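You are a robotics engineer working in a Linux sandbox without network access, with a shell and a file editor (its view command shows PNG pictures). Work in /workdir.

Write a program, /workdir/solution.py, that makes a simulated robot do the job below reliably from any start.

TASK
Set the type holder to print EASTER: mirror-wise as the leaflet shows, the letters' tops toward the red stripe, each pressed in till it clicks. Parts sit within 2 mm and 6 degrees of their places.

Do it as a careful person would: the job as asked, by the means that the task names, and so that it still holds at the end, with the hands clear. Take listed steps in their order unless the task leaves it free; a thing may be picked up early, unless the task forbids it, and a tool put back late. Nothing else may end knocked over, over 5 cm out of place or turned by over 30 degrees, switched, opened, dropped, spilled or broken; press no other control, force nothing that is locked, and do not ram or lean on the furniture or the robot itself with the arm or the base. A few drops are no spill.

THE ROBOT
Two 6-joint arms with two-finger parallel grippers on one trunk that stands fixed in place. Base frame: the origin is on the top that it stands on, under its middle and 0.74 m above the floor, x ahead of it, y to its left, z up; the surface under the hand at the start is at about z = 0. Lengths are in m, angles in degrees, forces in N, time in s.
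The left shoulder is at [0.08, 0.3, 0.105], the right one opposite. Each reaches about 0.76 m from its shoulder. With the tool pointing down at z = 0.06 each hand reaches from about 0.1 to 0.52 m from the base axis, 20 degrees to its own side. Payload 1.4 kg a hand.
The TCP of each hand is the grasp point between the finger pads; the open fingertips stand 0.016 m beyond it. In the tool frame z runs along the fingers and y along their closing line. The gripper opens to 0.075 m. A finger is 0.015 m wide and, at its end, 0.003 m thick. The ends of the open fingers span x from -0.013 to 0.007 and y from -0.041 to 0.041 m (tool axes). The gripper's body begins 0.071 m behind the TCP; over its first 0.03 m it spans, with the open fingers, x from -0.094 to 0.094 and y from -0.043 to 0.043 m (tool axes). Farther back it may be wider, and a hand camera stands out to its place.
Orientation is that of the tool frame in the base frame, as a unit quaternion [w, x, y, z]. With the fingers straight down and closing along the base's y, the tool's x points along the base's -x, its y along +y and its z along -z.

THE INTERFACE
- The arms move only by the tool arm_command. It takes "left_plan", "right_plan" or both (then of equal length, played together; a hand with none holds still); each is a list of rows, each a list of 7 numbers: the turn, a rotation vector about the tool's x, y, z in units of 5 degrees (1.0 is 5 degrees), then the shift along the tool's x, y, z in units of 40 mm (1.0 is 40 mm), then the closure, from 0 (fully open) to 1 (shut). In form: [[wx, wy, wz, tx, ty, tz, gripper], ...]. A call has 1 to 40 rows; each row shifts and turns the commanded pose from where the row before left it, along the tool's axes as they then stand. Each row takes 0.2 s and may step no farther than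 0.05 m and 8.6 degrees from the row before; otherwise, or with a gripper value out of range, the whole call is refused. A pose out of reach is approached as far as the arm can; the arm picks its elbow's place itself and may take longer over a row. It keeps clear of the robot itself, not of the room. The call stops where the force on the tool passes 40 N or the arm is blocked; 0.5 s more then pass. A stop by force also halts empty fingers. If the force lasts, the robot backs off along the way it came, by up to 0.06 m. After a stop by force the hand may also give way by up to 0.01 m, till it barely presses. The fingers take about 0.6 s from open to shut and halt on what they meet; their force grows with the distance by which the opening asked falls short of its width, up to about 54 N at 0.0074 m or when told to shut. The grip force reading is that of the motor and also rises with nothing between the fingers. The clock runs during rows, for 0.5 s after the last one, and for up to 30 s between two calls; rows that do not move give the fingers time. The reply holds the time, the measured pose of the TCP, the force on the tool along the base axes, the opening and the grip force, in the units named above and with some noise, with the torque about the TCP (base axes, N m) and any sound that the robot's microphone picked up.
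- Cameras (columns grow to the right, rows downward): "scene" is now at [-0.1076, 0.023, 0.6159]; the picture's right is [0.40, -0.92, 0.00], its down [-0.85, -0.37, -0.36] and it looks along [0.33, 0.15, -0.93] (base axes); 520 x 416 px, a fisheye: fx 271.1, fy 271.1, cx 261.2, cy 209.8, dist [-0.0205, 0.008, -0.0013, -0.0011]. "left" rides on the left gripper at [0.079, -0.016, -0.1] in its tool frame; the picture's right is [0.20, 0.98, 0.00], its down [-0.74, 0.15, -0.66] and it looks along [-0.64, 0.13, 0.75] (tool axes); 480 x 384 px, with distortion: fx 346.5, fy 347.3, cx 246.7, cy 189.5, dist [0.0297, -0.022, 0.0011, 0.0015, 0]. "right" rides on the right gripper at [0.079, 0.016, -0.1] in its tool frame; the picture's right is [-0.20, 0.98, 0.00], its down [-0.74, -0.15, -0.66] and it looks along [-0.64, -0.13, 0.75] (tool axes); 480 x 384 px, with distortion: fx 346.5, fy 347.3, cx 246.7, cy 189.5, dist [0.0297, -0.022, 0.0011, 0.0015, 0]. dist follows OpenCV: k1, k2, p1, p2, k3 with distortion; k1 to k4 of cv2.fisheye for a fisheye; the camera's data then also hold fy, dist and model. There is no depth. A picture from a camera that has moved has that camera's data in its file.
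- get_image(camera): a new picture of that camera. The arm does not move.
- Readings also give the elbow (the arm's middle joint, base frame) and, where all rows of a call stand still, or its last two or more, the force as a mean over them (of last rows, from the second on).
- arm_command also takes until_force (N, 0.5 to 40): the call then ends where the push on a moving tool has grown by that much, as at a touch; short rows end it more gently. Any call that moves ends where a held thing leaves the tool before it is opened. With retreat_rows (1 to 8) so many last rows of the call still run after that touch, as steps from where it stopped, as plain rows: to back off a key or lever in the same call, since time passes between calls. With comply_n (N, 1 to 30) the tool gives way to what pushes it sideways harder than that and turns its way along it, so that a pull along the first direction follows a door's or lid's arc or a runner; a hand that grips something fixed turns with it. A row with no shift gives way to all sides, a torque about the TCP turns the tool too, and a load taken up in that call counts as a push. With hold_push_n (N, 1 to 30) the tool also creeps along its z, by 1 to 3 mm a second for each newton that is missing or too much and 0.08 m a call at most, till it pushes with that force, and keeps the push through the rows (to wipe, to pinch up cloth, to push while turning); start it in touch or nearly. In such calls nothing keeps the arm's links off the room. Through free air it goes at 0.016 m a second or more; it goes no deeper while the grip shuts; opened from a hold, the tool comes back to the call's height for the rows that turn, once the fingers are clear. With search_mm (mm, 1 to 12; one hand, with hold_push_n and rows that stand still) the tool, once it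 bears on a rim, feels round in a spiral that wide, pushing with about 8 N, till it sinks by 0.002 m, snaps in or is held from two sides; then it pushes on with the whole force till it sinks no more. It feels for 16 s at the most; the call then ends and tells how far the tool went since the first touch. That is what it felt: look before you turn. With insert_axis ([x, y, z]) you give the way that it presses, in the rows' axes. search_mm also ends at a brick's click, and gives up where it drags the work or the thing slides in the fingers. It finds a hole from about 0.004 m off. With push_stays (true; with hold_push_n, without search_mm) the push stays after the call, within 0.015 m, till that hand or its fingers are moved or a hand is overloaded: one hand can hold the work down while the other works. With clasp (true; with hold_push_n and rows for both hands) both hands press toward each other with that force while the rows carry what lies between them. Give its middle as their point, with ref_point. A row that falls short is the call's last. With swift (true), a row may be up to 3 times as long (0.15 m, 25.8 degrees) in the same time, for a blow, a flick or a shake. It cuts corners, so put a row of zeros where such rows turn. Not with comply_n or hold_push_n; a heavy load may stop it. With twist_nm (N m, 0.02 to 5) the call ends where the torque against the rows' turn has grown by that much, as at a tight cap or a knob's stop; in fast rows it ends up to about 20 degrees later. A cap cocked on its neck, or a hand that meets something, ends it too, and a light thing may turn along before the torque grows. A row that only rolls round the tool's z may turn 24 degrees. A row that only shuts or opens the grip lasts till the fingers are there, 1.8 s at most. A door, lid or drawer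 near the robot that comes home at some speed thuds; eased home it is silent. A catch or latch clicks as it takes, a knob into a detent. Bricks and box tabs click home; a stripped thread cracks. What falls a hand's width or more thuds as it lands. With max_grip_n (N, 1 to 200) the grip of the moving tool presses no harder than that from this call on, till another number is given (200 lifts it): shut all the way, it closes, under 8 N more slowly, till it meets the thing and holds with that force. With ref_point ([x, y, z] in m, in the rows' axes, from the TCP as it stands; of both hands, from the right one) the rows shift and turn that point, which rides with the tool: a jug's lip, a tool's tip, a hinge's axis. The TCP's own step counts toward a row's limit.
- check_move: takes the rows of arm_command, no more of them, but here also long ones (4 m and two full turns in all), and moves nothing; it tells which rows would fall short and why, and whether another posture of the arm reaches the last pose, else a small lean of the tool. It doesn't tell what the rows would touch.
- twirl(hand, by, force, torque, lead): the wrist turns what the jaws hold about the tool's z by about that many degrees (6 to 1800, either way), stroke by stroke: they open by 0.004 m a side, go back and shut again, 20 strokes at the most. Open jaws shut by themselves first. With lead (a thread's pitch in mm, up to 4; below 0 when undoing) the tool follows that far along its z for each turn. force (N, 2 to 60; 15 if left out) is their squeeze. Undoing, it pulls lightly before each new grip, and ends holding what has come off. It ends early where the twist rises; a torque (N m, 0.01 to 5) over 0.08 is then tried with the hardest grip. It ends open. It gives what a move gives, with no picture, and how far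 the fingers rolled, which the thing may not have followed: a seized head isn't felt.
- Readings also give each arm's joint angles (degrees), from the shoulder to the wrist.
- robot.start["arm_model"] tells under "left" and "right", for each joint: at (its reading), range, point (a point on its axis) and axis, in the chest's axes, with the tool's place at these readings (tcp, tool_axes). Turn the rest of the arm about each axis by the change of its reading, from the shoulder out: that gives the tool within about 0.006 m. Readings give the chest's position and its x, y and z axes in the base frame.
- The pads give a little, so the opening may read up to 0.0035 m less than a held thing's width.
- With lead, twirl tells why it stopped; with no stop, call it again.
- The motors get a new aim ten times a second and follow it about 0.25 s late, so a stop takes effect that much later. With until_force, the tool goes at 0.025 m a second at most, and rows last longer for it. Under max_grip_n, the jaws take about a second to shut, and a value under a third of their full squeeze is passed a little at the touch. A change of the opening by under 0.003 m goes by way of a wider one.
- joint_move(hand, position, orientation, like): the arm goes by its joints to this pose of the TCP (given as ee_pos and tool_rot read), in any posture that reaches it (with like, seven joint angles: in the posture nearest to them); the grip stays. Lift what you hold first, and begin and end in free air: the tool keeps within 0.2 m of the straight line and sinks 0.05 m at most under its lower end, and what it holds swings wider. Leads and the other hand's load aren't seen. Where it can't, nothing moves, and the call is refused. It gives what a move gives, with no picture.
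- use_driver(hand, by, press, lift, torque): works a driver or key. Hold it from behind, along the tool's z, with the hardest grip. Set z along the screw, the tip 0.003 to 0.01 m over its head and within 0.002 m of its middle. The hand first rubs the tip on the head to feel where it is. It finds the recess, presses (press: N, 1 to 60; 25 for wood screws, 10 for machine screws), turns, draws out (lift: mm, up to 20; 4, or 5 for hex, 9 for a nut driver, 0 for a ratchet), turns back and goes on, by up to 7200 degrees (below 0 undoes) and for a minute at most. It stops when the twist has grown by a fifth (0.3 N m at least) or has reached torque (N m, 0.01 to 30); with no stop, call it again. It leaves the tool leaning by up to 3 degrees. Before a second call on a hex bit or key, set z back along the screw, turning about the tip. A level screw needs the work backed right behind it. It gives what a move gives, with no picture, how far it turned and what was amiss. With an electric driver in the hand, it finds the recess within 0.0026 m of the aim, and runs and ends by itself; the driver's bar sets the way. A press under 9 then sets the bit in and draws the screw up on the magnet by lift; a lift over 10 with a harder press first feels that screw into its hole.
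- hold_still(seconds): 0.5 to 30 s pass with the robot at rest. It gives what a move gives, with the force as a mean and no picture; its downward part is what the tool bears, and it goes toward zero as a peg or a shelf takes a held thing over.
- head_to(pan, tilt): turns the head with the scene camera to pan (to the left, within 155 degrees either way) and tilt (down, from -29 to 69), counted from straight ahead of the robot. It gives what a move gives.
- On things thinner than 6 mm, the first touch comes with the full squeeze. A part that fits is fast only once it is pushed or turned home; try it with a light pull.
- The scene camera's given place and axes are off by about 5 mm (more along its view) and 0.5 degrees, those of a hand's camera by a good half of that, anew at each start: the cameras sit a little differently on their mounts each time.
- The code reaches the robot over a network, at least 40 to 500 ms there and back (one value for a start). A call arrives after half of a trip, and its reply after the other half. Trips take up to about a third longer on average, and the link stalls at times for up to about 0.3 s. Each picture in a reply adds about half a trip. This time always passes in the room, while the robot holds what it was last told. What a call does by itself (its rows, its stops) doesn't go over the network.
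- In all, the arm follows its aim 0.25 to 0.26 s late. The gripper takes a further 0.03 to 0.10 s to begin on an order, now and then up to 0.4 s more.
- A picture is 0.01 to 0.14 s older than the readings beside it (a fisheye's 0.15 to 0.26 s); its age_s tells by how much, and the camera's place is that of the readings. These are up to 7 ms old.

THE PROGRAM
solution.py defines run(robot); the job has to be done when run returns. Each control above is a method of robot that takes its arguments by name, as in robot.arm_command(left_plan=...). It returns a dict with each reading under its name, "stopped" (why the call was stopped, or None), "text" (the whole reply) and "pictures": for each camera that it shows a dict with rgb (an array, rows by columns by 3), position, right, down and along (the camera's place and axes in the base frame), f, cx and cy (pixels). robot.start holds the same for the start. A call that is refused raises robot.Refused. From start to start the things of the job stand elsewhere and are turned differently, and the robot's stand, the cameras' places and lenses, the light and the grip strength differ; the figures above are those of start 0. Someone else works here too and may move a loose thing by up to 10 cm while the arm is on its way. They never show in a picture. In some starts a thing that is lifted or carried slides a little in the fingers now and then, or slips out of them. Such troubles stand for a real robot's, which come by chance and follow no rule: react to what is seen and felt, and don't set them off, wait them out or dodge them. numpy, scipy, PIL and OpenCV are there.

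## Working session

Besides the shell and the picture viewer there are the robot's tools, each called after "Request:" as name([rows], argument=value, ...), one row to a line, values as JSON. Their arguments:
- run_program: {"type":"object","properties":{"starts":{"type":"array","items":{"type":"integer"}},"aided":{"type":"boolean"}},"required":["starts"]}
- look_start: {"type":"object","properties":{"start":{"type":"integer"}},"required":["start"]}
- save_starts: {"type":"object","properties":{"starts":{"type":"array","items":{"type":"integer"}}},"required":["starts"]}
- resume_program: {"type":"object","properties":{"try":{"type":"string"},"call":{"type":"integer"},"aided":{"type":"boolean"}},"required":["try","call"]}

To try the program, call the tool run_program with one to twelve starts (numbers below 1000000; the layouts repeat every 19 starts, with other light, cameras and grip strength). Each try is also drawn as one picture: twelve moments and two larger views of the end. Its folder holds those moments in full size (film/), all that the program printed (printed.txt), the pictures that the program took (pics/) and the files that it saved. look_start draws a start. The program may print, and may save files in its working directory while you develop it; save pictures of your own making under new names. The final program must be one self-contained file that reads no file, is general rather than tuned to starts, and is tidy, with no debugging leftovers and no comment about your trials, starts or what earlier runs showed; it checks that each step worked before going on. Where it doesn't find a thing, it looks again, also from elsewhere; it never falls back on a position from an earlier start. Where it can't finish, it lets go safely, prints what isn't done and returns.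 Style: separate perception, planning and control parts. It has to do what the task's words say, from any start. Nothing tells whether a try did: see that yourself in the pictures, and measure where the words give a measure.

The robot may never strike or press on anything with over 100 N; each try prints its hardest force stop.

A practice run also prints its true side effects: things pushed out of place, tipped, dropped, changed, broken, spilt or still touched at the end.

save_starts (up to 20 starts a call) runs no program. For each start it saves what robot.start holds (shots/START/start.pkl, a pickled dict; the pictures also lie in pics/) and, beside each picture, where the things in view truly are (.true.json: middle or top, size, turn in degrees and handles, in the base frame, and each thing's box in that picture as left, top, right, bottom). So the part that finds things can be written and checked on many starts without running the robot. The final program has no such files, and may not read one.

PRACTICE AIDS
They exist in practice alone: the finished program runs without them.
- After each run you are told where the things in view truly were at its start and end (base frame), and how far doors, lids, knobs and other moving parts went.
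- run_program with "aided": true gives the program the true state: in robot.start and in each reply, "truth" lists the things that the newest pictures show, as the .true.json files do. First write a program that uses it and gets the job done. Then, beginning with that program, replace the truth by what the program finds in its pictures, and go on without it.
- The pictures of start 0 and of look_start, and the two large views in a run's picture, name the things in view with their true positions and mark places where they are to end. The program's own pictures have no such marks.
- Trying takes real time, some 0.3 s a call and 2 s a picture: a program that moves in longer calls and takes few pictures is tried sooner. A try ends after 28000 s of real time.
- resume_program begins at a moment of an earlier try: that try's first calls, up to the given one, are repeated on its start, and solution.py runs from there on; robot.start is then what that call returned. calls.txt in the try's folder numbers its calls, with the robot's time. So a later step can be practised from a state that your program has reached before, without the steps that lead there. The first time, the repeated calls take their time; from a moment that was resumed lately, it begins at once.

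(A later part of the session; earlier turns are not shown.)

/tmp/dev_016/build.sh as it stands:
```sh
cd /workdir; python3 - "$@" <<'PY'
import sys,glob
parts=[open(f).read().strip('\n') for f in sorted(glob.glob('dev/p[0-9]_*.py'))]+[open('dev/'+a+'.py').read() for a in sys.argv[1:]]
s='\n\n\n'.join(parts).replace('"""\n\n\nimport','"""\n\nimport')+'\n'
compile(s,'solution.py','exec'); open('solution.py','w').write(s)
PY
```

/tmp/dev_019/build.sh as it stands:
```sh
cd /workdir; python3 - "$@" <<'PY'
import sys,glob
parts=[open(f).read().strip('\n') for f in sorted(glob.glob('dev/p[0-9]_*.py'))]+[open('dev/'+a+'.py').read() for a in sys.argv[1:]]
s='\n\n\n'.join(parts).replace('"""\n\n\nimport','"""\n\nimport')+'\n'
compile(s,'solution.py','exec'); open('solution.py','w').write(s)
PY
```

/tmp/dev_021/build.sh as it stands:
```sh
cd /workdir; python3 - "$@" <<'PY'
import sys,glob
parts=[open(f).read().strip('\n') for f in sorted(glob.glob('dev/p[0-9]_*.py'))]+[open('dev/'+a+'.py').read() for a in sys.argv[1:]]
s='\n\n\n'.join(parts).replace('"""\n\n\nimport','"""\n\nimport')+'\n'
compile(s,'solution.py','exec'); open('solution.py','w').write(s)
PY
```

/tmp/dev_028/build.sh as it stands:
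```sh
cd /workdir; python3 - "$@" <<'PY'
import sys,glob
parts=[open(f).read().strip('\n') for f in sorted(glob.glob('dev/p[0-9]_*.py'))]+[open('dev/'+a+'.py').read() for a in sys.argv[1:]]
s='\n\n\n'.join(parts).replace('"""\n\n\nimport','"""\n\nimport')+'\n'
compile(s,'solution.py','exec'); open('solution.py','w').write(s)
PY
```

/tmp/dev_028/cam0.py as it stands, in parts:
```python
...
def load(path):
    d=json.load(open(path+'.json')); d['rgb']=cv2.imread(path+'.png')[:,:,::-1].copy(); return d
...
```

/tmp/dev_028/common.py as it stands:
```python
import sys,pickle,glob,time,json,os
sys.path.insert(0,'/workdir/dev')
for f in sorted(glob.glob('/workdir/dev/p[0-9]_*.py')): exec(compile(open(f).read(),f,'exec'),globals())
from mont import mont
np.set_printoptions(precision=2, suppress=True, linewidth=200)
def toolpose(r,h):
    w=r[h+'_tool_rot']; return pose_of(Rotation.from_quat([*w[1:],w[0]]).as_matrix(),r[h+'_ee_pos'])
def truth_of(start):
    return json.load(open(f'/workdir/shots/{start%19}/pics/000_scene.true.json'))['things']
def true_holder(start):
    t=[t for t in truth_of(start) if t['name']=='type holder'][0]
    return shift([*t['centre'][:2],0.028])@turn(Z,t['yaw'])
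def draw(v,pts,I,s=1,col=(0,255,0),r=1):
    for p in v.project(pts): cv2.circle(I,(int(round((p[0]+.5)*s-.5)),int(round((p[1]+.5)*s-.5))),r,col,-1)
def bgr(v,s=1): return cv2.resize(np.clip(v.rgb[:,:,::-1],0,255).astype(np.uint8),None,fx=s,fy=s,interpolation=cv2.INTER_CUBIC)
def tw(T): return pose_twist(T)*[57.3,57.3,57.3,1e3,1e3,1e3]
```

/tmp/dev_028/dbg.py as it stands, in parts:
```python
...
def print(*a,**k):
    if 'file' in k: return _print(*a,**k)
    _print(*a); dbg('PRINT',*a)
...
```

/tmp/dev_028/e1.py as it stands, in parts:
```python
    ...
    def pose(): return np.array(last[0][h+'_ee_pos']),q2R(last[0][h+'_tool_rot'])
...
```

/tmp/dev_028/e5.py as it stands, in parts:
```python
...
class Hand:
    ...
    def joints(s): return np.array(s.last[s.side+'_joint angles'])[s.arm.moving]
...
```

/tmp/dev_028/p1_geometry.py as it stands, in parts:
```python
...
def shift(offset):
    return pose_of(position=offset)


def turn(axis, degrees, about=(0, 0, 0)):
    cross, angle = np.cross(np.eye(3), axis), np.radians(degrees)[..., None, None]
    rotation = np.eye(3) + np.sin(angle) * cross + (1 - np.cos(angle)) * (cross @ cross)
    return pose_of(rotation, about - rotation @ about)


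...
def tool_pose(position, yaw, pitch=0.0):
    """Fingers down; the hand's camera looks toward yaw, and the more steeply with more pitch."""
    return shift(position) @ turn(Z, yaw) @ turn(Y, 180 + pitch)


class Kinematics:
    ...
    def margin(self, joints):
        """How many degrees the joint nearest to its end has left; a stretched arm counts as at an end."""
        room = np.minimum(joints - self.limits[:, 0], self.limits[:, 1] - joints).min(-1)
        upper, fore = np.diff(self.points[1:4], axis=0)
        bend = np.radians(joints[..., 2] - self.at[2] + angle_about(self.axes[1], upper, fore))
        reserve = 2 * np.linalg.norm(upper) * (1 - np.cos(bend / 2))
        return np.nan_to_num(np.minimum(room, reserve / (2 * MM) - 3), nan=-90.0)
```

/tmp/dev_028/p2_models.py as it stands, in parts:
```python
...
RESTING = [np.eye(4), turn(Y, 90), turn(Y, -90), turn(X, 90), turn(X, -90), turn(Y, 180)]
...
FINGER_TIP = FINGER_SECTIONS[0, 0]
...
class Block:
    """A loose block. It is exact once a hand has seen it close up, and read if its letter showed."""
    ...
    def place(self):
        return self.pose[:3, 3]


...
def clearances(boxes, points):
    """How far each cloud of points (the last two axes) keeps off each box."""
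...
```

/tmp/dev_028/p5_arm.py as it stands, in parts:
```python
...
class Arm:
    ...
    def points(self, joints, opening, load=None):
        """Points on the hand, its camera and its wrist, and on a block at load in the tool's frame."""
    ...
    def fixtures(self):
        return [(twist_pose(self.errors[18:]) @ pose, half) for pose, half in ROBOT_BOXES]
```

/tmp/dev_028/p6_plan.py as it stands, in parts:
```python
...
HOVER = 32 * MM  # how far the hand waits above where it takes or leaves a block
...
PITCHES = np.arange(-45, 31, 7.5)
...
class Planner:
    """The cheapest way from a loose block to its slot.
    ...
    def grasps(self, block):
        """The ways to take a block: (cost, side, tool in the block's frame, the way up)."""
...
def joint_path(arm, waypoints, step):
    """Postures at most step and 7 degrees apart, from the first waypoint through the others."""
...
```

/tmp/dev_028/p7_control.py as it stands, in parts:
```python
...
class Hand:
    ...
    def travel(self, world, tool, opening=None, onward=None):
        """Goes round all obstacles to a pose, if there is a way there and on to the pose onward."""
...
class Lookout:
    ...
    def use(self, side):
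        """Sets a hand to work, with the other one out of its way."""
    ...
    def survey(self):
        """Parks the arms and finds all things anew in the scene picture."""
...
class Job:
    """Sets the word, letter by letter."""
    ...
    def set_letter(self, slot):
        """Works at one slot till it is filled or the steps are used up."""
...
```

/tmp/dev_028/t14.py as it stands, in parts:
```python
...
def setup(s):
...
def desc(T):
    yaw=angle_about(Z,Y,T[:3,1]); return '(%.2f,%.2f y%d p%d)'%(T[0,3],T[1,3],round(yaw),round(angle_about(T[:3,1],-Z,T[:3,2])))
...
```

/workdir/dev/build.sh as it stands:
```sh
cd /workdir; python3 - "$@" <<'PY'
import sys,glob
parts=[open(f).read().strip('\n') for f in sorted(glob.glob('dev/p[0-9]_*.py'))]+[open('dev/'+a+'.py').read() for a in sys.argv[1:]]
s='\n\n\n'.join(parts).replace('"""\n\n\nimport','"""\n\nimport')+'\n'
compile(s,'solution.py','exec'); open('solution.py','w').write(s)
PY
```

```bash
cd /workdir; cat > dev/mkresume.py <<'EOF'
import sys,pickle,numpy as np
st=pickle.load(open(f'/workdir/shots/{sys.argv[1]}/start.pkl','rb'))
model={s:{k:np.array(v).tolist() for k,v in m.items()} for s,m in st['arm_model'].items() if s in ('left','right')}
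open('/workdir/dev/resume.py','w').write(f'''MODEL={model!r}
_init=Spy.__init__
def _i(s,r):
    _init(s,r); x=r.hold_still(seconds=0.5)
    s.start={{**x,'arm_model':MODEL,'pictures':{{k:r.get_image(camera=k)['pictures'][k] for k in ('left','right')}}}}
Spy.__init__=_i
_j=Job.__init__
def _ji(j,r):
    _j(j,r); j.world.filled|=set({sys.argv[2]})
Job.__init__=_ji
def _run(j):
    j.set_letter({sys.argv[3]}); print('filled',j.world.filled)
Job.run=_run
Job.SETBACKS_PER_LETTER={sys.argv[4]}
''')
EOF
sleep 5; ls shots/95011 && python3 dev/mkresume.py 95011 "[0,1,2]" 3 1 && sh dev/build.sh dbg resume; python3 - <<'EOF'
import pickle
st=pickle.load(open('/workdir/shots/95011/start.pkl','rb')); print(st['arm_model']['right'])
EOF
```

```text
pics
start.pkl
{'at': [11.95, 25.97, 0.0, 73.91, 81.66, 89.8, 11.99], 'range': [[-148.0, 173.0], [-88.0, 118.0], [0.0, 0.0], [2.0, 175.0], [-88.0, 88.0], [2.0, 178.0], [-118.0, 118.0]], 'point': [[0.06, -0.3, -0.0409], [0.0796, -0.2958, 0.0], [0.0796, -0.2958, 0.0], [0.1927, -0.2719, 0.2374], [0.4389, -0.2198, 0.2545], [0.4756, -0.2121, 0.1794], [0.436, -0.2203, 0.1452]], 'axis': [[0.0, 0.0, 1.0], [-0.207, 0.9783, 0.0], [0.0, 0.0, 0.0], [-0.207, 0.9783, 0.0], [-0.207, 0.9783, 0.0], [-0.978, -0.2069, 0.0269], [-0.027, -0.0022, -0.9996]], 'slides': [False, False, False, False, False, False, False], 'tcp': [0.3884, -0.2206, 0.0154], 'tool_axes': [[-0.9996, 0.0008, 0.027], [0.0008, 1.0, -0.0022], [-0.027, -0.0022, -0.9996]]}
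```

Request:
resume_program(try="030_start95011", call=137)

```text
start 95011: the program ran to its end; ended at 352 s after 56 calls; force stops 0; side effects: none; picture: runs/032_start95011/film.png
truly, at the start (base frame, m): letter e block middle [0.349, -0.068, 0.02], turned 102.0 degrees; letter a block middle [0.276, -0.185, 0.02], turned -67.0 degrees; letter s block middle [0.273, -0.008, 0.02], turned -16.0 degrees; letter t block middle [0.122, -0.098, 0.02], turned 138.0 degrees; letter e block middle [0.339, 0.075, 0.02], turned -35.0 degrees; letter r block middle [0.187, -0.001, 0.02], turned 103.0 degrees; letter stamp leaflet middle [0.493, -0.251, 0.133], turned -93.0 degrees; project board middle [0.24, -0.17, 0.003], turned -90.0 degrees; type holder middle [0.215, -0.17, 0.017], turned -90.0 degrees; letter p block middle [0.195, -0.32, 0.02], turned -90.0 degrees; egg-shaped soap middle [0.17, 0.49, 0.009], turned -170.0 degrees
truly, at the end (base frame, m): letter e block middle [0.215, -0.237, 0.034], turned -90.0 degrees; letter a block middle [0.215, -0.21, 0.034], turned -90.0 degrees; letter s block middle [0.215, -0.183, 0.034], turned -90.0 degrees; letter t block middle [0.028, -0.086, 0.011], turned 14.0 degrees; letter e block middle [0.339, 0.075, 0.02], turned -35.0 degrees; letter y block middle [0.29, -0.385, 0.02], turned -90.0 degrees; type holder middle [0.215, -0.17, 0.017], turned -90.0 degrees; project board middle [0.24, -0.17, 0.003], turned -90.0 degrees; letter stamp leaflet middle [0.493, -0.251, 0.133], turned -93.0 degrees; masking tape middle [0.47, -0.73, 0.013], turned 110.0 degrees
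Setback with the T: no hand can take the T
filled {0, 1, 2}
```

```bash
cd /workdir; ls runs | tail -3; cut -c1-420 runs/032_start95011/dbg.txt | tail -62; python3 - <<'EOF'
import json,glob
for n in (132,134,136,138): 
    f=f'/workdir/runs/030_start95011/pics/{n}_right.json'
    try: j=json.load(open(f)); print(n,{k:j[k] for k in ('position','along')})
    except Exception as e: print(n,e)
EOF
```

```text
030_start95015
030_start95016
032_start95011
   learn 0.95
    #16 285s r 26  (223,-176,84 y30 p0) F [-0.5, -0.1, 0.1] gap 74.8 
   travel right (223,-175,85 y30 p0) True [-0.1  0.1 -0.4  1.3 -0.6  0.6]
   tips 6 [342.3  92.8 141.5 156.1] [ 3.3 -0.4  0.7]
   #17 holder 0.94 374 True
   learn 1.00
    #19 289s r 14  (38,-92,85 y-16 p0) F [0.1, -1.1, 0.4] gap 74.8 
   travel right (39,-94,85 y-15 p0) True [-0.   0.1  0.5  1.3  2.2 -0.2]
   tips 7 [344.7 109.8 145.  147.8] [ 3.3 -0.4  0.6]
   #20 seen T?1.67[  28.  -147.7  -97.1   29.1  -88.6   19.3]
   settled 1 0.88 False [ 28.1 -88.2  21.1] face [-0.1  0.9 -0.4] y [ 0.3 -0.3 -0.9]
    #22 300s r 26  (180,-439,122 y-50 p0) F [0.1, 0.5, -0.5] gap 74.8 
   travel right (176,-438,120 y-50 p0) True [-0.  -0.4 -0.  -3.7  2.2 -1.5]
  CALIBRATE 
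   tips 2 [340.6 160.9 147.7 127.4] [-3.5 -1.6  0.3]
    #25 308s l 34  (233,-155,88 y-120 p-30) F [-1.7, 1.3, -0.1] gap 75.0 
   travel left (232,-156,85 y-120 p-30) True [-0.2 -0.2  0.  -0.3  0.6 -3. ]
   tips 3 [341.1 159.6   nan   nan] [-3.4 -1.6  0.3]
   #26 holder 0.91 348 True
   learn 0.39
    #28 313s l 20  (199,-193,81 y-30 p-29) F [-0.5, 0.0, 0.4] gap 75.0 
   travel left (200,-193,85 y-30 p-30) True [-0.1  0.7  0.5  2.3 -1.   2.7]
   tips 4 [341.1 159.6 123.4 100.8] [-3.3 -1.6  0.3]
   #29 holder 0.84 314 True
   learn 0.62
    #31 319s l 19  (205,-174,85 y45 p15) F [0.2, -0.6, 0.0] gap 75.0 
   travel left (206,-173,85 y45 p15) True [ 0.5 -0.1  0.4  1.2 -0.  -0. ]
   tips 5 [340.  159.5 152.1 150.8] [-3.4 -1.6  0.4]
   #32 holder 0.99 463 True
   learn 0.92
    #34 328s l 39  (249,-161,80 y-179 p15) F [0.8, -1.4, 0.3] gap 75.0 
    #35 329s l 2  (250,-166,88 y180 p15) F [-1.5, 4.0, -1.4] gap 75.0 
   travel left (250,-165,85 y180 p15) True [-0.4 -0.1  0.4  0.7  0.8 -2.8]
   tips 6 [nan nan nan nan] [-3.4 -1.6  0.4]
   #36 holder 0.93 390 True
   learn 1.10
    #38 334s l 16  (147,66,85 y-135 p-30) F [0.5, -0.1, 1.4] gap 75.0 
   travel left (148,69,85 y-135 p-30) True [-0.2  0.3  0.3 -2.3  1.7  1.1]
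   tips 7 [341.1 159.6   nan   nan] [-3.4 -1.6  0.4]
   #39 seen
    #41 337s l 9  (177,33,86 y-150 p-30) F [-1.1, 0.2, 0.0] gap 75.0 
   travel left (178,30,85 y-150 p-30) True [-0.5  0.   0.2 -0.1 -2.6 -1.6]
   tips 8 [341.7 161.  185.1 127. ] [-3.3 -1.6  0.3]
   #42 seen
    #44 346s l 36  (36,-93,87 y-30 p0) F [0.0, 1.2, -0.3] gap 75.0 
   travel left (35,-91,85 y-30 p0) True [ 0.3  0.2  0.  -1.7 -1.  -1.6]
   #45 seen T?1.66[-11.7  58.2   7.6  39.5 -92.6  13.9]
   settled 2 0.78 False [ 35.  -90.7   7.5] face [ 0.5 -0.  -0.9] y [-0.2  1.  -0.1]
  PICK T 3
   check: left hand would fall short: row 14, 15 (row 14: the arm would meet the robot's body; short by 0.016 m and 2.0 degrees; no clear posture reaches the last pose from here)
   check: left hand would fall short: row 16, 17 (row 16: the arm would meet the robot's body; short by 0.011 m and 2.0 degrees; no clear posture reaches the last pose from here)
   check: left hand would fall short: row 23, 24 (row 23: the arm would meet the robot's body; short by 0.011 m and 2.0 degrees; no clear posture reaches the last pose from here)
   check: left hand would fall short: row 36, 37 (row 36: the arm would meet the robot's body; short by 0.007 m and 1.0 degrees; no clear posture reaches the last pose from here)
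   travel left (19,-87,51 y11 p1) False
   check: left hand would fall short: row 37, 38, 39 (row 37: the arm would meet the robot's body; short by 0.017 m and 2.0 degrees; no clear posture reaches the last pose from here)
   check: left hand would fall short: row 38, 39, 40 (row 38: the arm would meet the robot's body; short by 0.015 m and 2.0 degrees; no clear posture reaches the last pose from here)
   check: left hand would fall short: row 38, 39, 40 (row 38: the arm would meet the robot's body; short by 0.014 m and 2.0 degrees; no clear posture reaches the last pose from here)
   check: left hand would fall short: row 38, 39, 40 (row 38: the arm would meet the robot's body; short by 0.014 m and 2.0 degrees; no clear posture reaches the last pose from here)
   travel left (13,-89,50 y-169 p22) False
PRINT Setback with the T: no hand can take the T
PRINT filled {0, 1, 2}
cpu 16.980095998
132 {'position': [0.1879, -0.2728, 0.1695], 'along': [0.1884, 0.7508, -0.633]}
134 {'position': [0.1886, -0.2727, 0.1511], 'along': [0.1866, 0.7529, -0.6311]}
136 {'position': [0.1887, -0.2723, 0.145], 'along': [0.1869, 0.7539, -0.63]}
138 {'position': [0.1842, -0.2757, 0.1412], 'along': [0.1936, 0.7595, -0.621]}
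```

```bash
cd /workdir; python3 - <<'EOF'
import cv2,numpy as np
d='runs/030_start95011/pics/'
names='136_right 138_right 152_right 156_right 158_right 161_right 171_right 175_left 178_left 181_left 185_left 188_left 281_right 374_left 482_right 570_right'.split()
ims=[]
for n in names:
    I=cv2.imread(d+n+'.png'); I=cv2.resize(I,(480,384)); cv2.putText(I,n,(5,20),0,0.7,(0,0,255),2); ims.append(I)
cv2.imwrite('view/m.png',np.vstack([np.hstack(ims[i:i+4]) for i in range(0,16,4)]))
EOF
```

```text
(no output)
```

View /workdir/view/m.png

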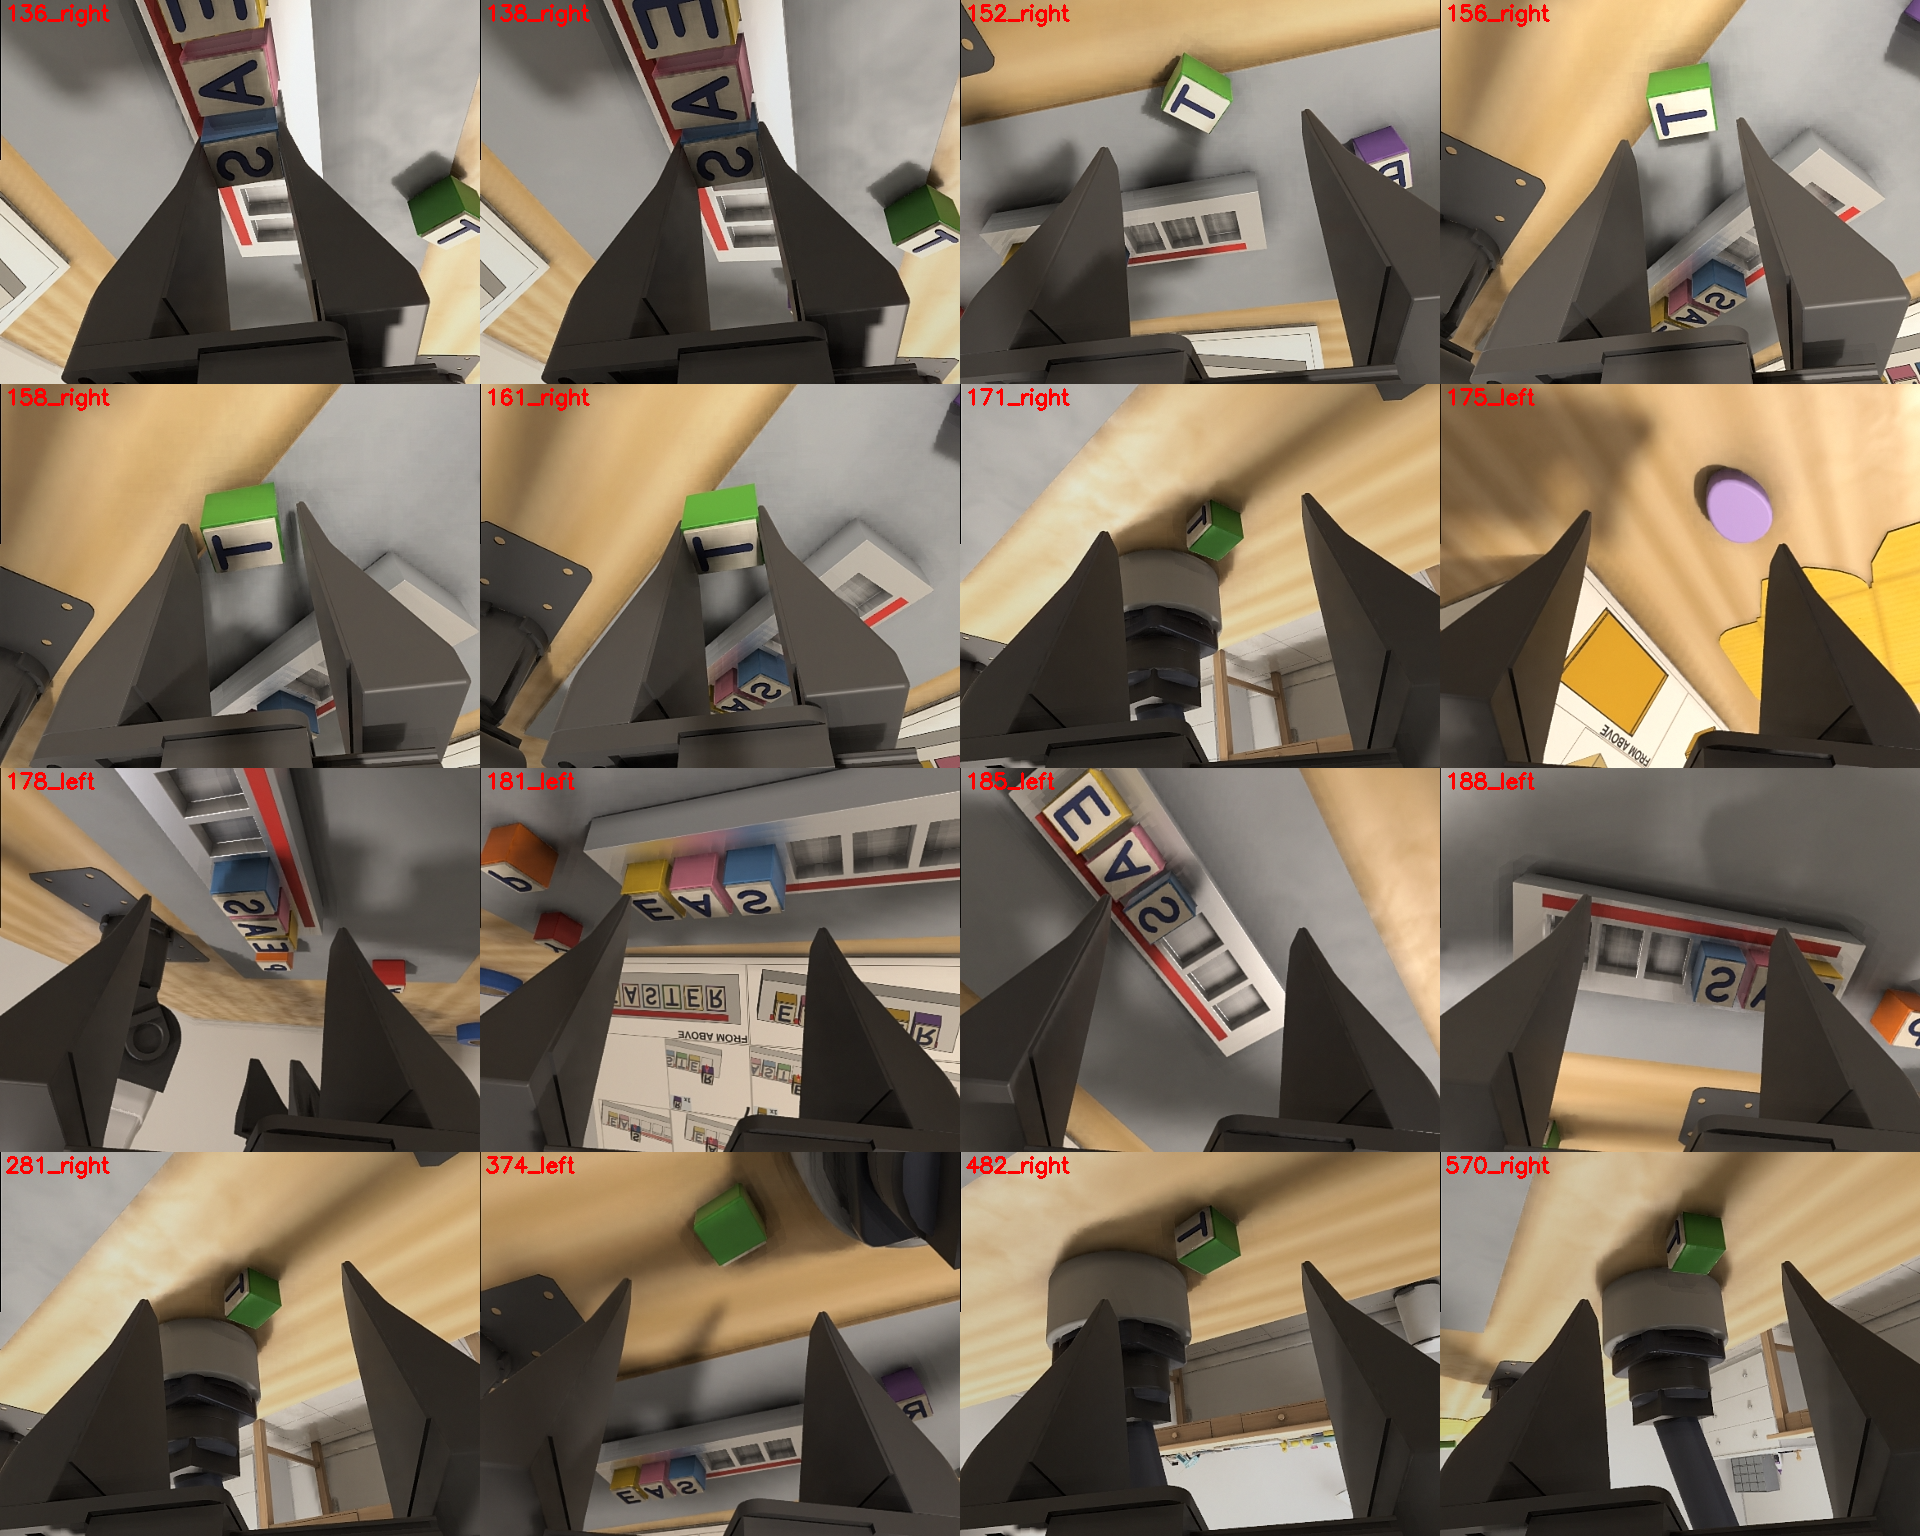

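```bash
cd /workdir; cat > dev/t40.py <<'EOF'
import sys; sys.path.insert(0,'/workdir/dev')
from t14 import *
arms,w=setup(11); w.filled={0,1,2}
w.blocks=[b for b in w.blocks if b.letter in 'YPR' or (b.letter=='E' and b.place[1]>0)]
b=Block('T',shift([.028,-.086,.011])@turn(Z,14)@RESTING[1],True,True); w.blocks.append(b)
p=Planner(w,arms,'T',3,b.place,b); g=sorted(p.grasps(b),key=lambda o:o[0])
print(len(g))
for c,s,G,up in g: print('%.1f'%c,s,desc(b.pose@G),arms[s].joints(b.pose@G).round())
arm=arms['right']
for yaw in range(-16,230,15):
    row=''
    for pitch in PITCHES:
        T=tool_pose(b.place,yaw,pitch)@shift(-FINGER_TIP*Z); j=arm.joints(T)
        m=min(arm.kinematics.margin(j),arm.margin(shift(HOVER*Z)@T))
        gap=clearances(p.boxes+arm.fixtures(),arm.points(j,0.042)) if m>-80 else np.array([np.nan])
        row+='%4.0f/%3.0f:%-2d '%(m,gap.min()*1e3 if m>-80 else 0,gap.argmin()-len(p.boxes))
    print('%4d'%yaw,row)
EOF
python3 dev/t40.py; grep -n "WRIST_BODY\|ROBOT_BOXES" -r dev/*.py | grep -v "^dev/p" | head
```

```text
29
5.6 left (0.04,-0.08 y14 p30) [ 75.  28. 103.  49.  60.  89.]
5.6 right (0.04,-0.08 y14 p30) [ 69.  13. 126.  59.  66.  51.]
5.8 left (0.04,-0.08 y-166 p-45) [ 80.  25. 102.  49.  45. -84.]
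6.2 left (0.04,-0.08 y-166 p-38) [ 84.  24. 101.  50.  53. -81.]
6.3 left (0.03,-0.08 y14 p22) [ 78.  26. 102.  51.  68.  92.]
6.3 right (0.03,-0.08 y14 p22) [ 73.   7. 128.  57.  71.  57.]
6.7 left (0.03,-0.09 y14 p-7) [ 92.  27.  92.  63.  97. 106.]
6.7 right (0.03,-0.09 y14 p0) [ 87.  -6. 133.  53.  90.  73.]
6.7 right (0.03,-0.09 y14 p7) [ 82.  -2. 132.  54.  83.  68.]
6.7 left (0.03,-0.09 y14 p7) [85. 25. 98. 56. 83. 99.]
6.8 right (0.02,-0.09 y-166 p15) [122.  -2. 134.  53. 104. -72.]
6.8 left (0.02,-0.09 y-166 p15) [106.  40.  77.  71. 103. -59.]
6.8 left (0.03,-0.09 y14 p0) [ 88.  26.  95.  59.  90. 102.]
6.8 right (0.02,-0.09 y-166 p22) [127.   2. 133.  53. 111. -66.]
6.9 left (0.03,-0.09 y-166 p7) [104.  36.  82.  66.  97. -62.]
7.1 left (0.02,-0.09 y14 p-15) [ 95.  30.  88.  67. 104. 110.]
7.2 left (0.03,-0.08 y14 p15) [ 81.  25. 100.  53.  75.  96.]
7.2 right (0.03,-0.08 y14 p15) [ 77.   2. 130.  55.  77.  62.]
7.2 left (0.03,-0.09 y-166 p0) [101.  32.  86.  62.  90. -65.]
7.2 left (0.02,-0.09 y-166 p22) [109.  45.  72.  76. 109. -55.]
7.3 right (0.02,-0.09 y-166 p30) [131.   8. 132.  55. 117. -60.]
7.4 right (0.03,-0.09 y-166 p7) [116.  -6. 135.  53.  97. -78.]
7.6 right (0.03,-0.10 y104 p-38) [ 96. -39. 159.  23.  85.  -7.]
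7.8 left (0.02,-0.09 y14 p-23) [ 99.  33.  84.  72. 111. 114.]
7.9 left (0.03,-0.09 y-166 p-7) [ 97.  29.  90.  59.  83. -68.]
8.0 right (0.02,-0.09 y14 p-38) [118.  -2. 132.  60. 126. 108.]
8.2 right (0.03,-0.10 y104 p-45) [ 94. -49. 165.  19.  83.  -7.]
8.5 left (0.03,-0.08 y-166 p-15) [ 94.  26.  93.  56.  76. -71.]
8.7 right (0.02,-0.09 y14 p-15) [100.  -9. 134.  53. 105.  86.]
 -16  -25/ -8:1   -19/ -6:1   -12/-14:0    -5/-15:0     2/ -5:0     8/ -9:0    15/  5:1    21/  6:1    28/  8:1    31/  8:1    32/  8:-14 
  -1  -13/ -3:1    -5/  0:1     2/ -6:0    10/-16:0    17/ -3:0    24/ -4:0    27/  5:1    28/  5:1    28/  5:1    27/  6:1    27/  6:1  
  14    1/  6:-14   10/  6:1    18/ -8:0    25/ -7:0    27/  2:0    27/ -9:0    27/  7:1    26/  7:1    25/  6:1    23/  4:1    21/  3:1  
  29   19/  6:-14   28/  3:0    30/  0:0    31/-16:0    30/  1:0    29/-14:0    27/  1:1    25/  1:1    22/  0:1    19/  2:1    16/  2:0  
  44   27/  6:-14   29/  4:0    32/ -6:0    35/-12:0    34/ -2:0    31/-19:0    28/ -6:1    24/ -7:1    20/ -7:1    16/ -5:1    11/ -5:1  
  59   19/  6:-14   24/  3:0    28/-21:0    33/-13:0    36/-10:0    32/-22:0    28/-14:0    23/-12:1    18/-18:1    13/-17:1     8/-16:1  
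  74   13/  6:-14   19/  7:-14   25/-14:0    31/ -7:0    37/-19:0    33/-25:0    28/-22:0    22/-24:0    17/-21:0    11/-22:1     5/-31:1  
  89   10/  6:-14   17/  7:-14   23/  3:0    30/ -0:0    36/-10:0    34/-22:0    28/-24:0    22/-22:0    16/-25:0    10/-24:0     4/-29:1  
 104   10/  6:-14   16/  7:-14   23/ -3:0    30/-12:0    36/ -9:0    34/-16:0    28/-25:0    22/-20:0    16/-25:0     9/-25:0     3/-29:1  
 119   12/  6:-14   18/  7:-14   24/-12:0    30/-23:0    37/-11:0    33/-16:0    28/-21:0    22/-23:0    16/-21:0    10/-23:0     5/-29:1  
 134   18/  6:-14   22/  7:-14   27/  5:0    32/-17:0    37/-13:0    33/-22:0    28/-21:0    23/-25:0    18/-23:0    12/-25:0     7/-31:1  
 149   25/  6:-14   28/  3:0    31/ -4:0    34/-14:0    34/-18:0    31/-16:0    28/-21:0    24/-16:0    19/-16:0    15/-22:1    10/-25:1  
 164   25/  6:-14   31/  5:0    32/  1:0    32/ -9:0    31/-12:0    30/ -2:0    27/-25:0    25/ -6:1    22/-10:1    18/-11:1    15/-12:1  
 179    6/  1:-12   15/  7:-14   23/  7:-14   27/ -5:0    28/ -8:0    28/ -1:0    27/-14:0    26/  0:1    24/  0:1    22/  4:1    20/  4:1  
 194  -10/  1:-12   -1/  4:1     6/  0:1    14/ -8:0    21/ -4:0    26/ -1:0    27/ -5:0    27/  6:0    27/  7:1    26/  8:1    25/  7:1  
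 209  -22/ -5:1   -15/ -5:1    -8/ -3:1    -1/-12:0     6/-11:0    12/ -5:0    19/-11:0    26/  9:1    30/  9:1    30/  9:-14   31/  8:-14 
 224  -33/-10:1   -27/ -6:1   -21/ -3:1   -16/-12:0    -9/-14:0    -3/ -6:0     3/-19:0    10/  9:0    16/  9:-14   23/  9:-14   26/  8:-14 
dev/t25.py:8:    free=(sample(ex,pixels)==0)&(clearances(ROBOT_BOXES,points[:,:,None]*[1,1,0]).min(-1)>18*MM)
```

```bash
cd /workdir; cat > dev/probe.py <<'EOF'
def _run(j):
    L=j.lookout; L.survey(); place=np.array([.028,-.086,.011])
    for side in ('right',):
        h=L.use(side); L.world.blocks=[]
        h.travel(L.world,tool_pose([.12,-.14,.11],45),0.042); arm=h.arm
        dbg('errors',arm.errors[:12],arm.errors[18:]*1e3)
        for roll in (0,):
          for yaw in range(-16,230,15):
            row=''
            for pitch in PITCHES:
                T=tool_pose(place,yaw,pitch)@shift(-FINGER_TIP*Z); q=arm.joints(np.array([shift(0.07*Z)@T,shift(HOVER*Z)@T,T]))
                if arm.kinematics.margin(q).min()<0: row+='   -   '; continue
                mid=q[0].copy(); mid[0]=h.joints[0]
                P=joint_path(arm,[h.joints,mid,q[0]],0.05); P=P[np.linspace(0,len(P)-1,min(len(P),34)).astype(int)]
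                rows=h.rows(np.r_[P,q[1:]])
                v=h.robot.r.check_move(**{side+'_plan':rows}); t=v.get(side+' hand would fall short')
                gap=clearances(arm.fixtures(),arm.points(q[2],0.042)).min()*1e3
                m=t and re.search(r'short by ([0-9.]+)',t)
                row+=' %3.0f:%s'%(gap,'ok' if not t else ('%2.0f'%(float(m[1])*1e3) if 'meet' in t else '??'))
                if t and yaw in (14,104) : dbg('     ',len(rows),pitch,t)
            dbg('GRID %4d'%yaw,row)
Job.run=_run
EOF
sh dev/build.sh dbg resume probe
```

```text
(no output)
```

Request:
resume_program(try="030_start95011", call=137)

```text
start 95011: the program ran to its end; ended at 322 s after 186 calls; force stops 0; side effects: none; picture: runs/033_start95011/film.png
truly, at the start (base frame, m): letter e block middle [0.349, -0.068, 0.02], turned 102.0 degrees; letter a block middle [0.276, -0.185, 0.02], turned -67.0 degrees; letter s block middle [0.273, -0.008, 0.02], turned -16.0 degrees; letter t block middle [0.122, -0.098, 0.02], turned 138.0 degrees; letter e block middle [0.339, 0.075, 0.02], turned -35.0 degrees; letter r block middle [0.187, -0.001, 0.02], turned 103.0 degrees; letter stamp leaflet middle [0.493, -0.251, 0.133], turned -93.0 degrees; project board middle [0.24, -0.17, 0.003], turned -90.0 degrees; type holder middle [0.215, -0.17, 0.017], turned -90.0 degrees; letter p block middle [0.195, -0.32, 0.02], turned -90.0 degrees; egg-shaped soap middle [0.17, 0.49, 0.009], turned -170.0 degrees
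truly, at the end (base frame, m): letter e block middle [0.215, -0.237, 0.034], turned -90.0 degrees; letter a block middle [0.215, -0.21, 0.034], turned -90.0 degrees; letter s block middle [0.215, -0.183, 0.034], turned -90.0 degrees; letter t block middle [0.028, -0.086, 0.011], turned 14.0 degrees; letter e block middle [0.339, 0.075, 0.02], turned -35.0 degrees; letter r block middle [0.187, -0.001, 0.02], turned 103.0 degrees; egg-shaped soap middle [0.17, 0.49, 0.009], turned -170.0 degrees; type holder middle [0.215, -0.17, 0.017], turned -90.0 degrees; project board middle [0.24, -0.17, 0.003], turned -90.0 degrees; letter p block middle [0.195, -0.32, 0.02], turned -90.0 degrees; letter y block middle [0.29, -0.385, 0.02], turned -90.0 degrees; letter stamp leaflet middle [0.493, -0.251, 0.133], turned -93.0 degrees
```

```bash
cd /workdir; sed -n '/^errors/,$p' runs/033_start95011/dbg.txt | cut -c1-260
```

```text
errors [-1.   0.3  1.2 -0.6  0.7  1.3 -0.  -1.7  2.2  1.1 -0.5  0. ] [-19.5 -15.7   8.3   8.5  -6.6  -2.2]
GRID  -16    -      -      -      -     -2: 7  -7:15   2: 9   3:26   3:26   4:24   5:24
GRID   -1    -      -     -8:11 -24:22  -0: 9  -4:30   3:28   3:27   3:27   2:27   1:26
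      27 -45.0 row 20, 21, 22, 23, 24, 25, 26, 27 (row 20: the arm would meet the robot's body; short by 0.012 m and 3.0 degrees; no clear posture reaches the last pose from here)
      24 -37.5 row 18, 19, 20, 21, 22, 23, 24 (row 18: the arm would meet the robot's body; short by 0.024 m and 6.0 degrees; no clear posture reaches the last pose from here)
      22 -30.0 row 19, 20, 21, 22 (row 19: the arm would meet the robot's body; short by 0.021 m and 5.0 degrees; no clear posture reaches the last pose from here)
      19 -22.5 row 17, 18, 19 (row 17: the arm would meet the robot's body; short by 0.02 m and 5.0 degrees; no clear posture reaches the last pose from here)
      18 -15.0 row 17, 18 (row 17: the arm would meet the robot's body; short by 0.012 m and 0.0 degrees; no clear posture reaches the last pose from here)
      16 -7.5 row 16 (row 16: the arm would meet the robot's body; short by 0.028 m and 0.0 degrees; no clear posture reaches the last pose from here)
      14 0.0 row 14 (row 14: the arm would meet the robot's body; short by 0.028 m and 0.0 degrees; no clear posture reaches the last pose from here)
      12 7.5 row 12 (row 12: the arm would meet the robot's body; short by 0.03 m and 0.0 degrees; no clear posture reaches the last pose from here)
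      11 15.0 row 11 (row 11: the arm would meet the robot's body; short by 0.031 m and 0.0 degrees; no clear posture reaches the last pose from here)
      11 22.5 row 11 (row 11: the arm would meet the robot's body; short by 0.033 m and 0.0 degrees; no clear posture reaches the last pose from here)
      10 30.0 row 10 (row 10: the arm would meet the robot's body; short by 0.032 m and 0.0 degrees; no clear posture reaches the last pose from here)
GRID   14    2:12   3:24  -2:21  -9:20   1:12 -10:28   1:28   1:30   2:31   2:33   1:32
GRID   29    5:18  -1:13   3:10 -15:12  -3:31 -16:26  -7:30  -5:31  -6:33  -7:32  -6: 4
GRID   44    9:ok   0:ok  -9:11 -21:19  -9:25 -20:28 -11: 9 -12:13 -14:15 -14:20 -13:24
GRID   59   15:ok   5:ok -12:11 -17:23 -16:32 -18:10 -14:14 -16:20 -17:26 -24:34   -   
GRID   74   20:ok   8:ok -17:ok -11:23 -23:38 -26: 4 -26: 8 -25:10 -25:11 -24:14   -   
GRID   89   13:ok  14:ok  -0:ok  -1:22 -14:14 -25:18 -25:22 -27:24 -22: 3 -26: 5   -   
      15 -45.0 row 7, 8, 15 (row 7: the arm would meet the robot's body; short by 0.006 m and 7.0 degrees; no clear posture reaches the last pose from here; it does with the tool turned by [-14.0, -4.0, 0.0] degrees about the base axes)
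      14 -37.5 row 11, 12, 13, 14 (row 11: the arm would meet the robot's body; short by 0.014 m and 4.0 degrees; no clear posture reaches the last pose from here; it does with the tool turned by [-8.0, -11.0, -7.0] degrees about the base axes)
      12 -15.0 row 10, 11, 12 (row 10: the arm would meet the robot's body; short by 0.022 m and 6.0 degrees; no clear posture reaches the last pose from here; it does with the tool turned by [7.0, 13.0, 3.0] degrees about the base axes)
      11 -7.5 row 8, 9, 10, 11 (row 8: the arm would meet the robot's body; short by 0.006 m and 1.0 degrees; no clear posture reaches the last pose from here; it does with the tool turned by [14.0, 4.0, 0.0] degrees about the base axes)
      11 0.0 row 8, 9, 10, 11 (row 8: the arm would meet the robot's body; short by 0.009 m and 2.0 degrees; no clear posture reaches the last pose from here; it does with the tool turned by [29.0, 8.0, -1.0] degrees about the base axes)
      12 7.5 row 9, 10, 11, 12 (row 9: the arm would meet the robot's body; short by 0.016 m and 4.0 degrees; no clear posture reaches the last pose from here)
      12 15.0 row 9, 10, 11, 12 (row 9: the arm would meet the robot's body; short by 0.019 m and 5.0 degrees; no clear posture reaches the last pose from here)
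      13 22.5 row 10, 11, 12, 13 (row 10: the arm would meet the robot's body; short by 0.021 m and 5.0 degrees; no clear posture reaches the last pose from here)
GRID  104   10: 6  14:14  -3:ok  -3:ok -13:22 -21: 6 -20: 9 -21:16 -20:19 -21:21   -   
GRID  119    9: 4   8: 9 -13:ok -15:ok -16:12 -23:19 -24: 3 -26: 6 -23: 8 -26: 9   -   
GRID  134   11:ok   7:ok  -5:ok -16:30 -20:37 -25:20 -26:26 -25:16 -25: 5 -24: 8   -   
GRID  149    6:ok  -1:ok  -8:11 -16:28 -18:14 -15: 3 -19:16 -13:12 -17:27 -20:23 -26: 4
GRID  164    4:24   0:25  -4:25 -17:28  -6:24  -7:13 -21: 3  -9: 9 -12:27 -12:11 -11: 7
GRID  179    4:32   4:32   2:30  -8:30  -4:29  -9:16 -16: 9  -2:23  -2:27   0:20   1: 6
GRID  194    -      -     -5:32 -15:32  -3:31  -8: 8  -7: 7   3:10   3:11   3:26   4:26
GRID  209    -      -      -      -     -9:31  -6: 5  -3:25   3: 3   6: 8   9:13   9: 6
GRID  224    -      -      -      -      -      -    -11:28   8:ok  11:ok  13:ok  13:ok
cpu 7.298374874
```

```bash
cd /workdir; sh dev/build.sh; cmp solution.py /tmp/solution_029.py && echo same; cmp solution.py runs/029_start217/solution.py && echo same2; wc solution.py; ls dev; ls runs | tail -20
```

```text
same
same2
  2067  12004 100275 solution.py
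blind.py
build.sh
cam0.py
common.py
corners.py
dbg.py
e1.py
e2.py
e3.py
e4.py
e5.py
e50.py
e51.py
e6.py
e7.py
e8.py
e9.py
ed.py
exp_stuck.py
lib0.py
lib1.py
lib2.py
m1.py
mkresume.py
mont.py
old_p1.txt
old_p7.txt
ov.py
ov2.py
ovh.py
p0_doc.py
p1_geometry.py
p2_models.py
p3_perception.py
p4_scene.py
p5_arm.py
p6_plan.py
p7_control.py
probe.py
resume.py
scenes.pkl
show.py
stuck.py
sum.py
t1.py
t10.py
t11.py
t12.py
t13.py
t14.py
t15.py
t16.py
t17.py
t18.py
t19.py
t2.py
t20.py
t21.py
t22.py
t23.py
t24.py
t25.py
t26.py
t27.py
t28.py
t29.py
t3.py
t30.py
t31.py
t32.py
t33.py
t34.py
t35.py
t4.py
t40.py
t5.py
t6.py
t7.py
t8.py
t9.py
tips.pkl
tips2.pkl
tri.py
029_start210
029_start211
029_start212
029_start213
029_start214
029_start215
029_start217
029_start221
029_start223
029_start226
029_start227
030_start95007
030_start95009
030_start95010
030_start95011
030_start95013
030_start95015
030_start95016
032_start95011
033_start95011
```

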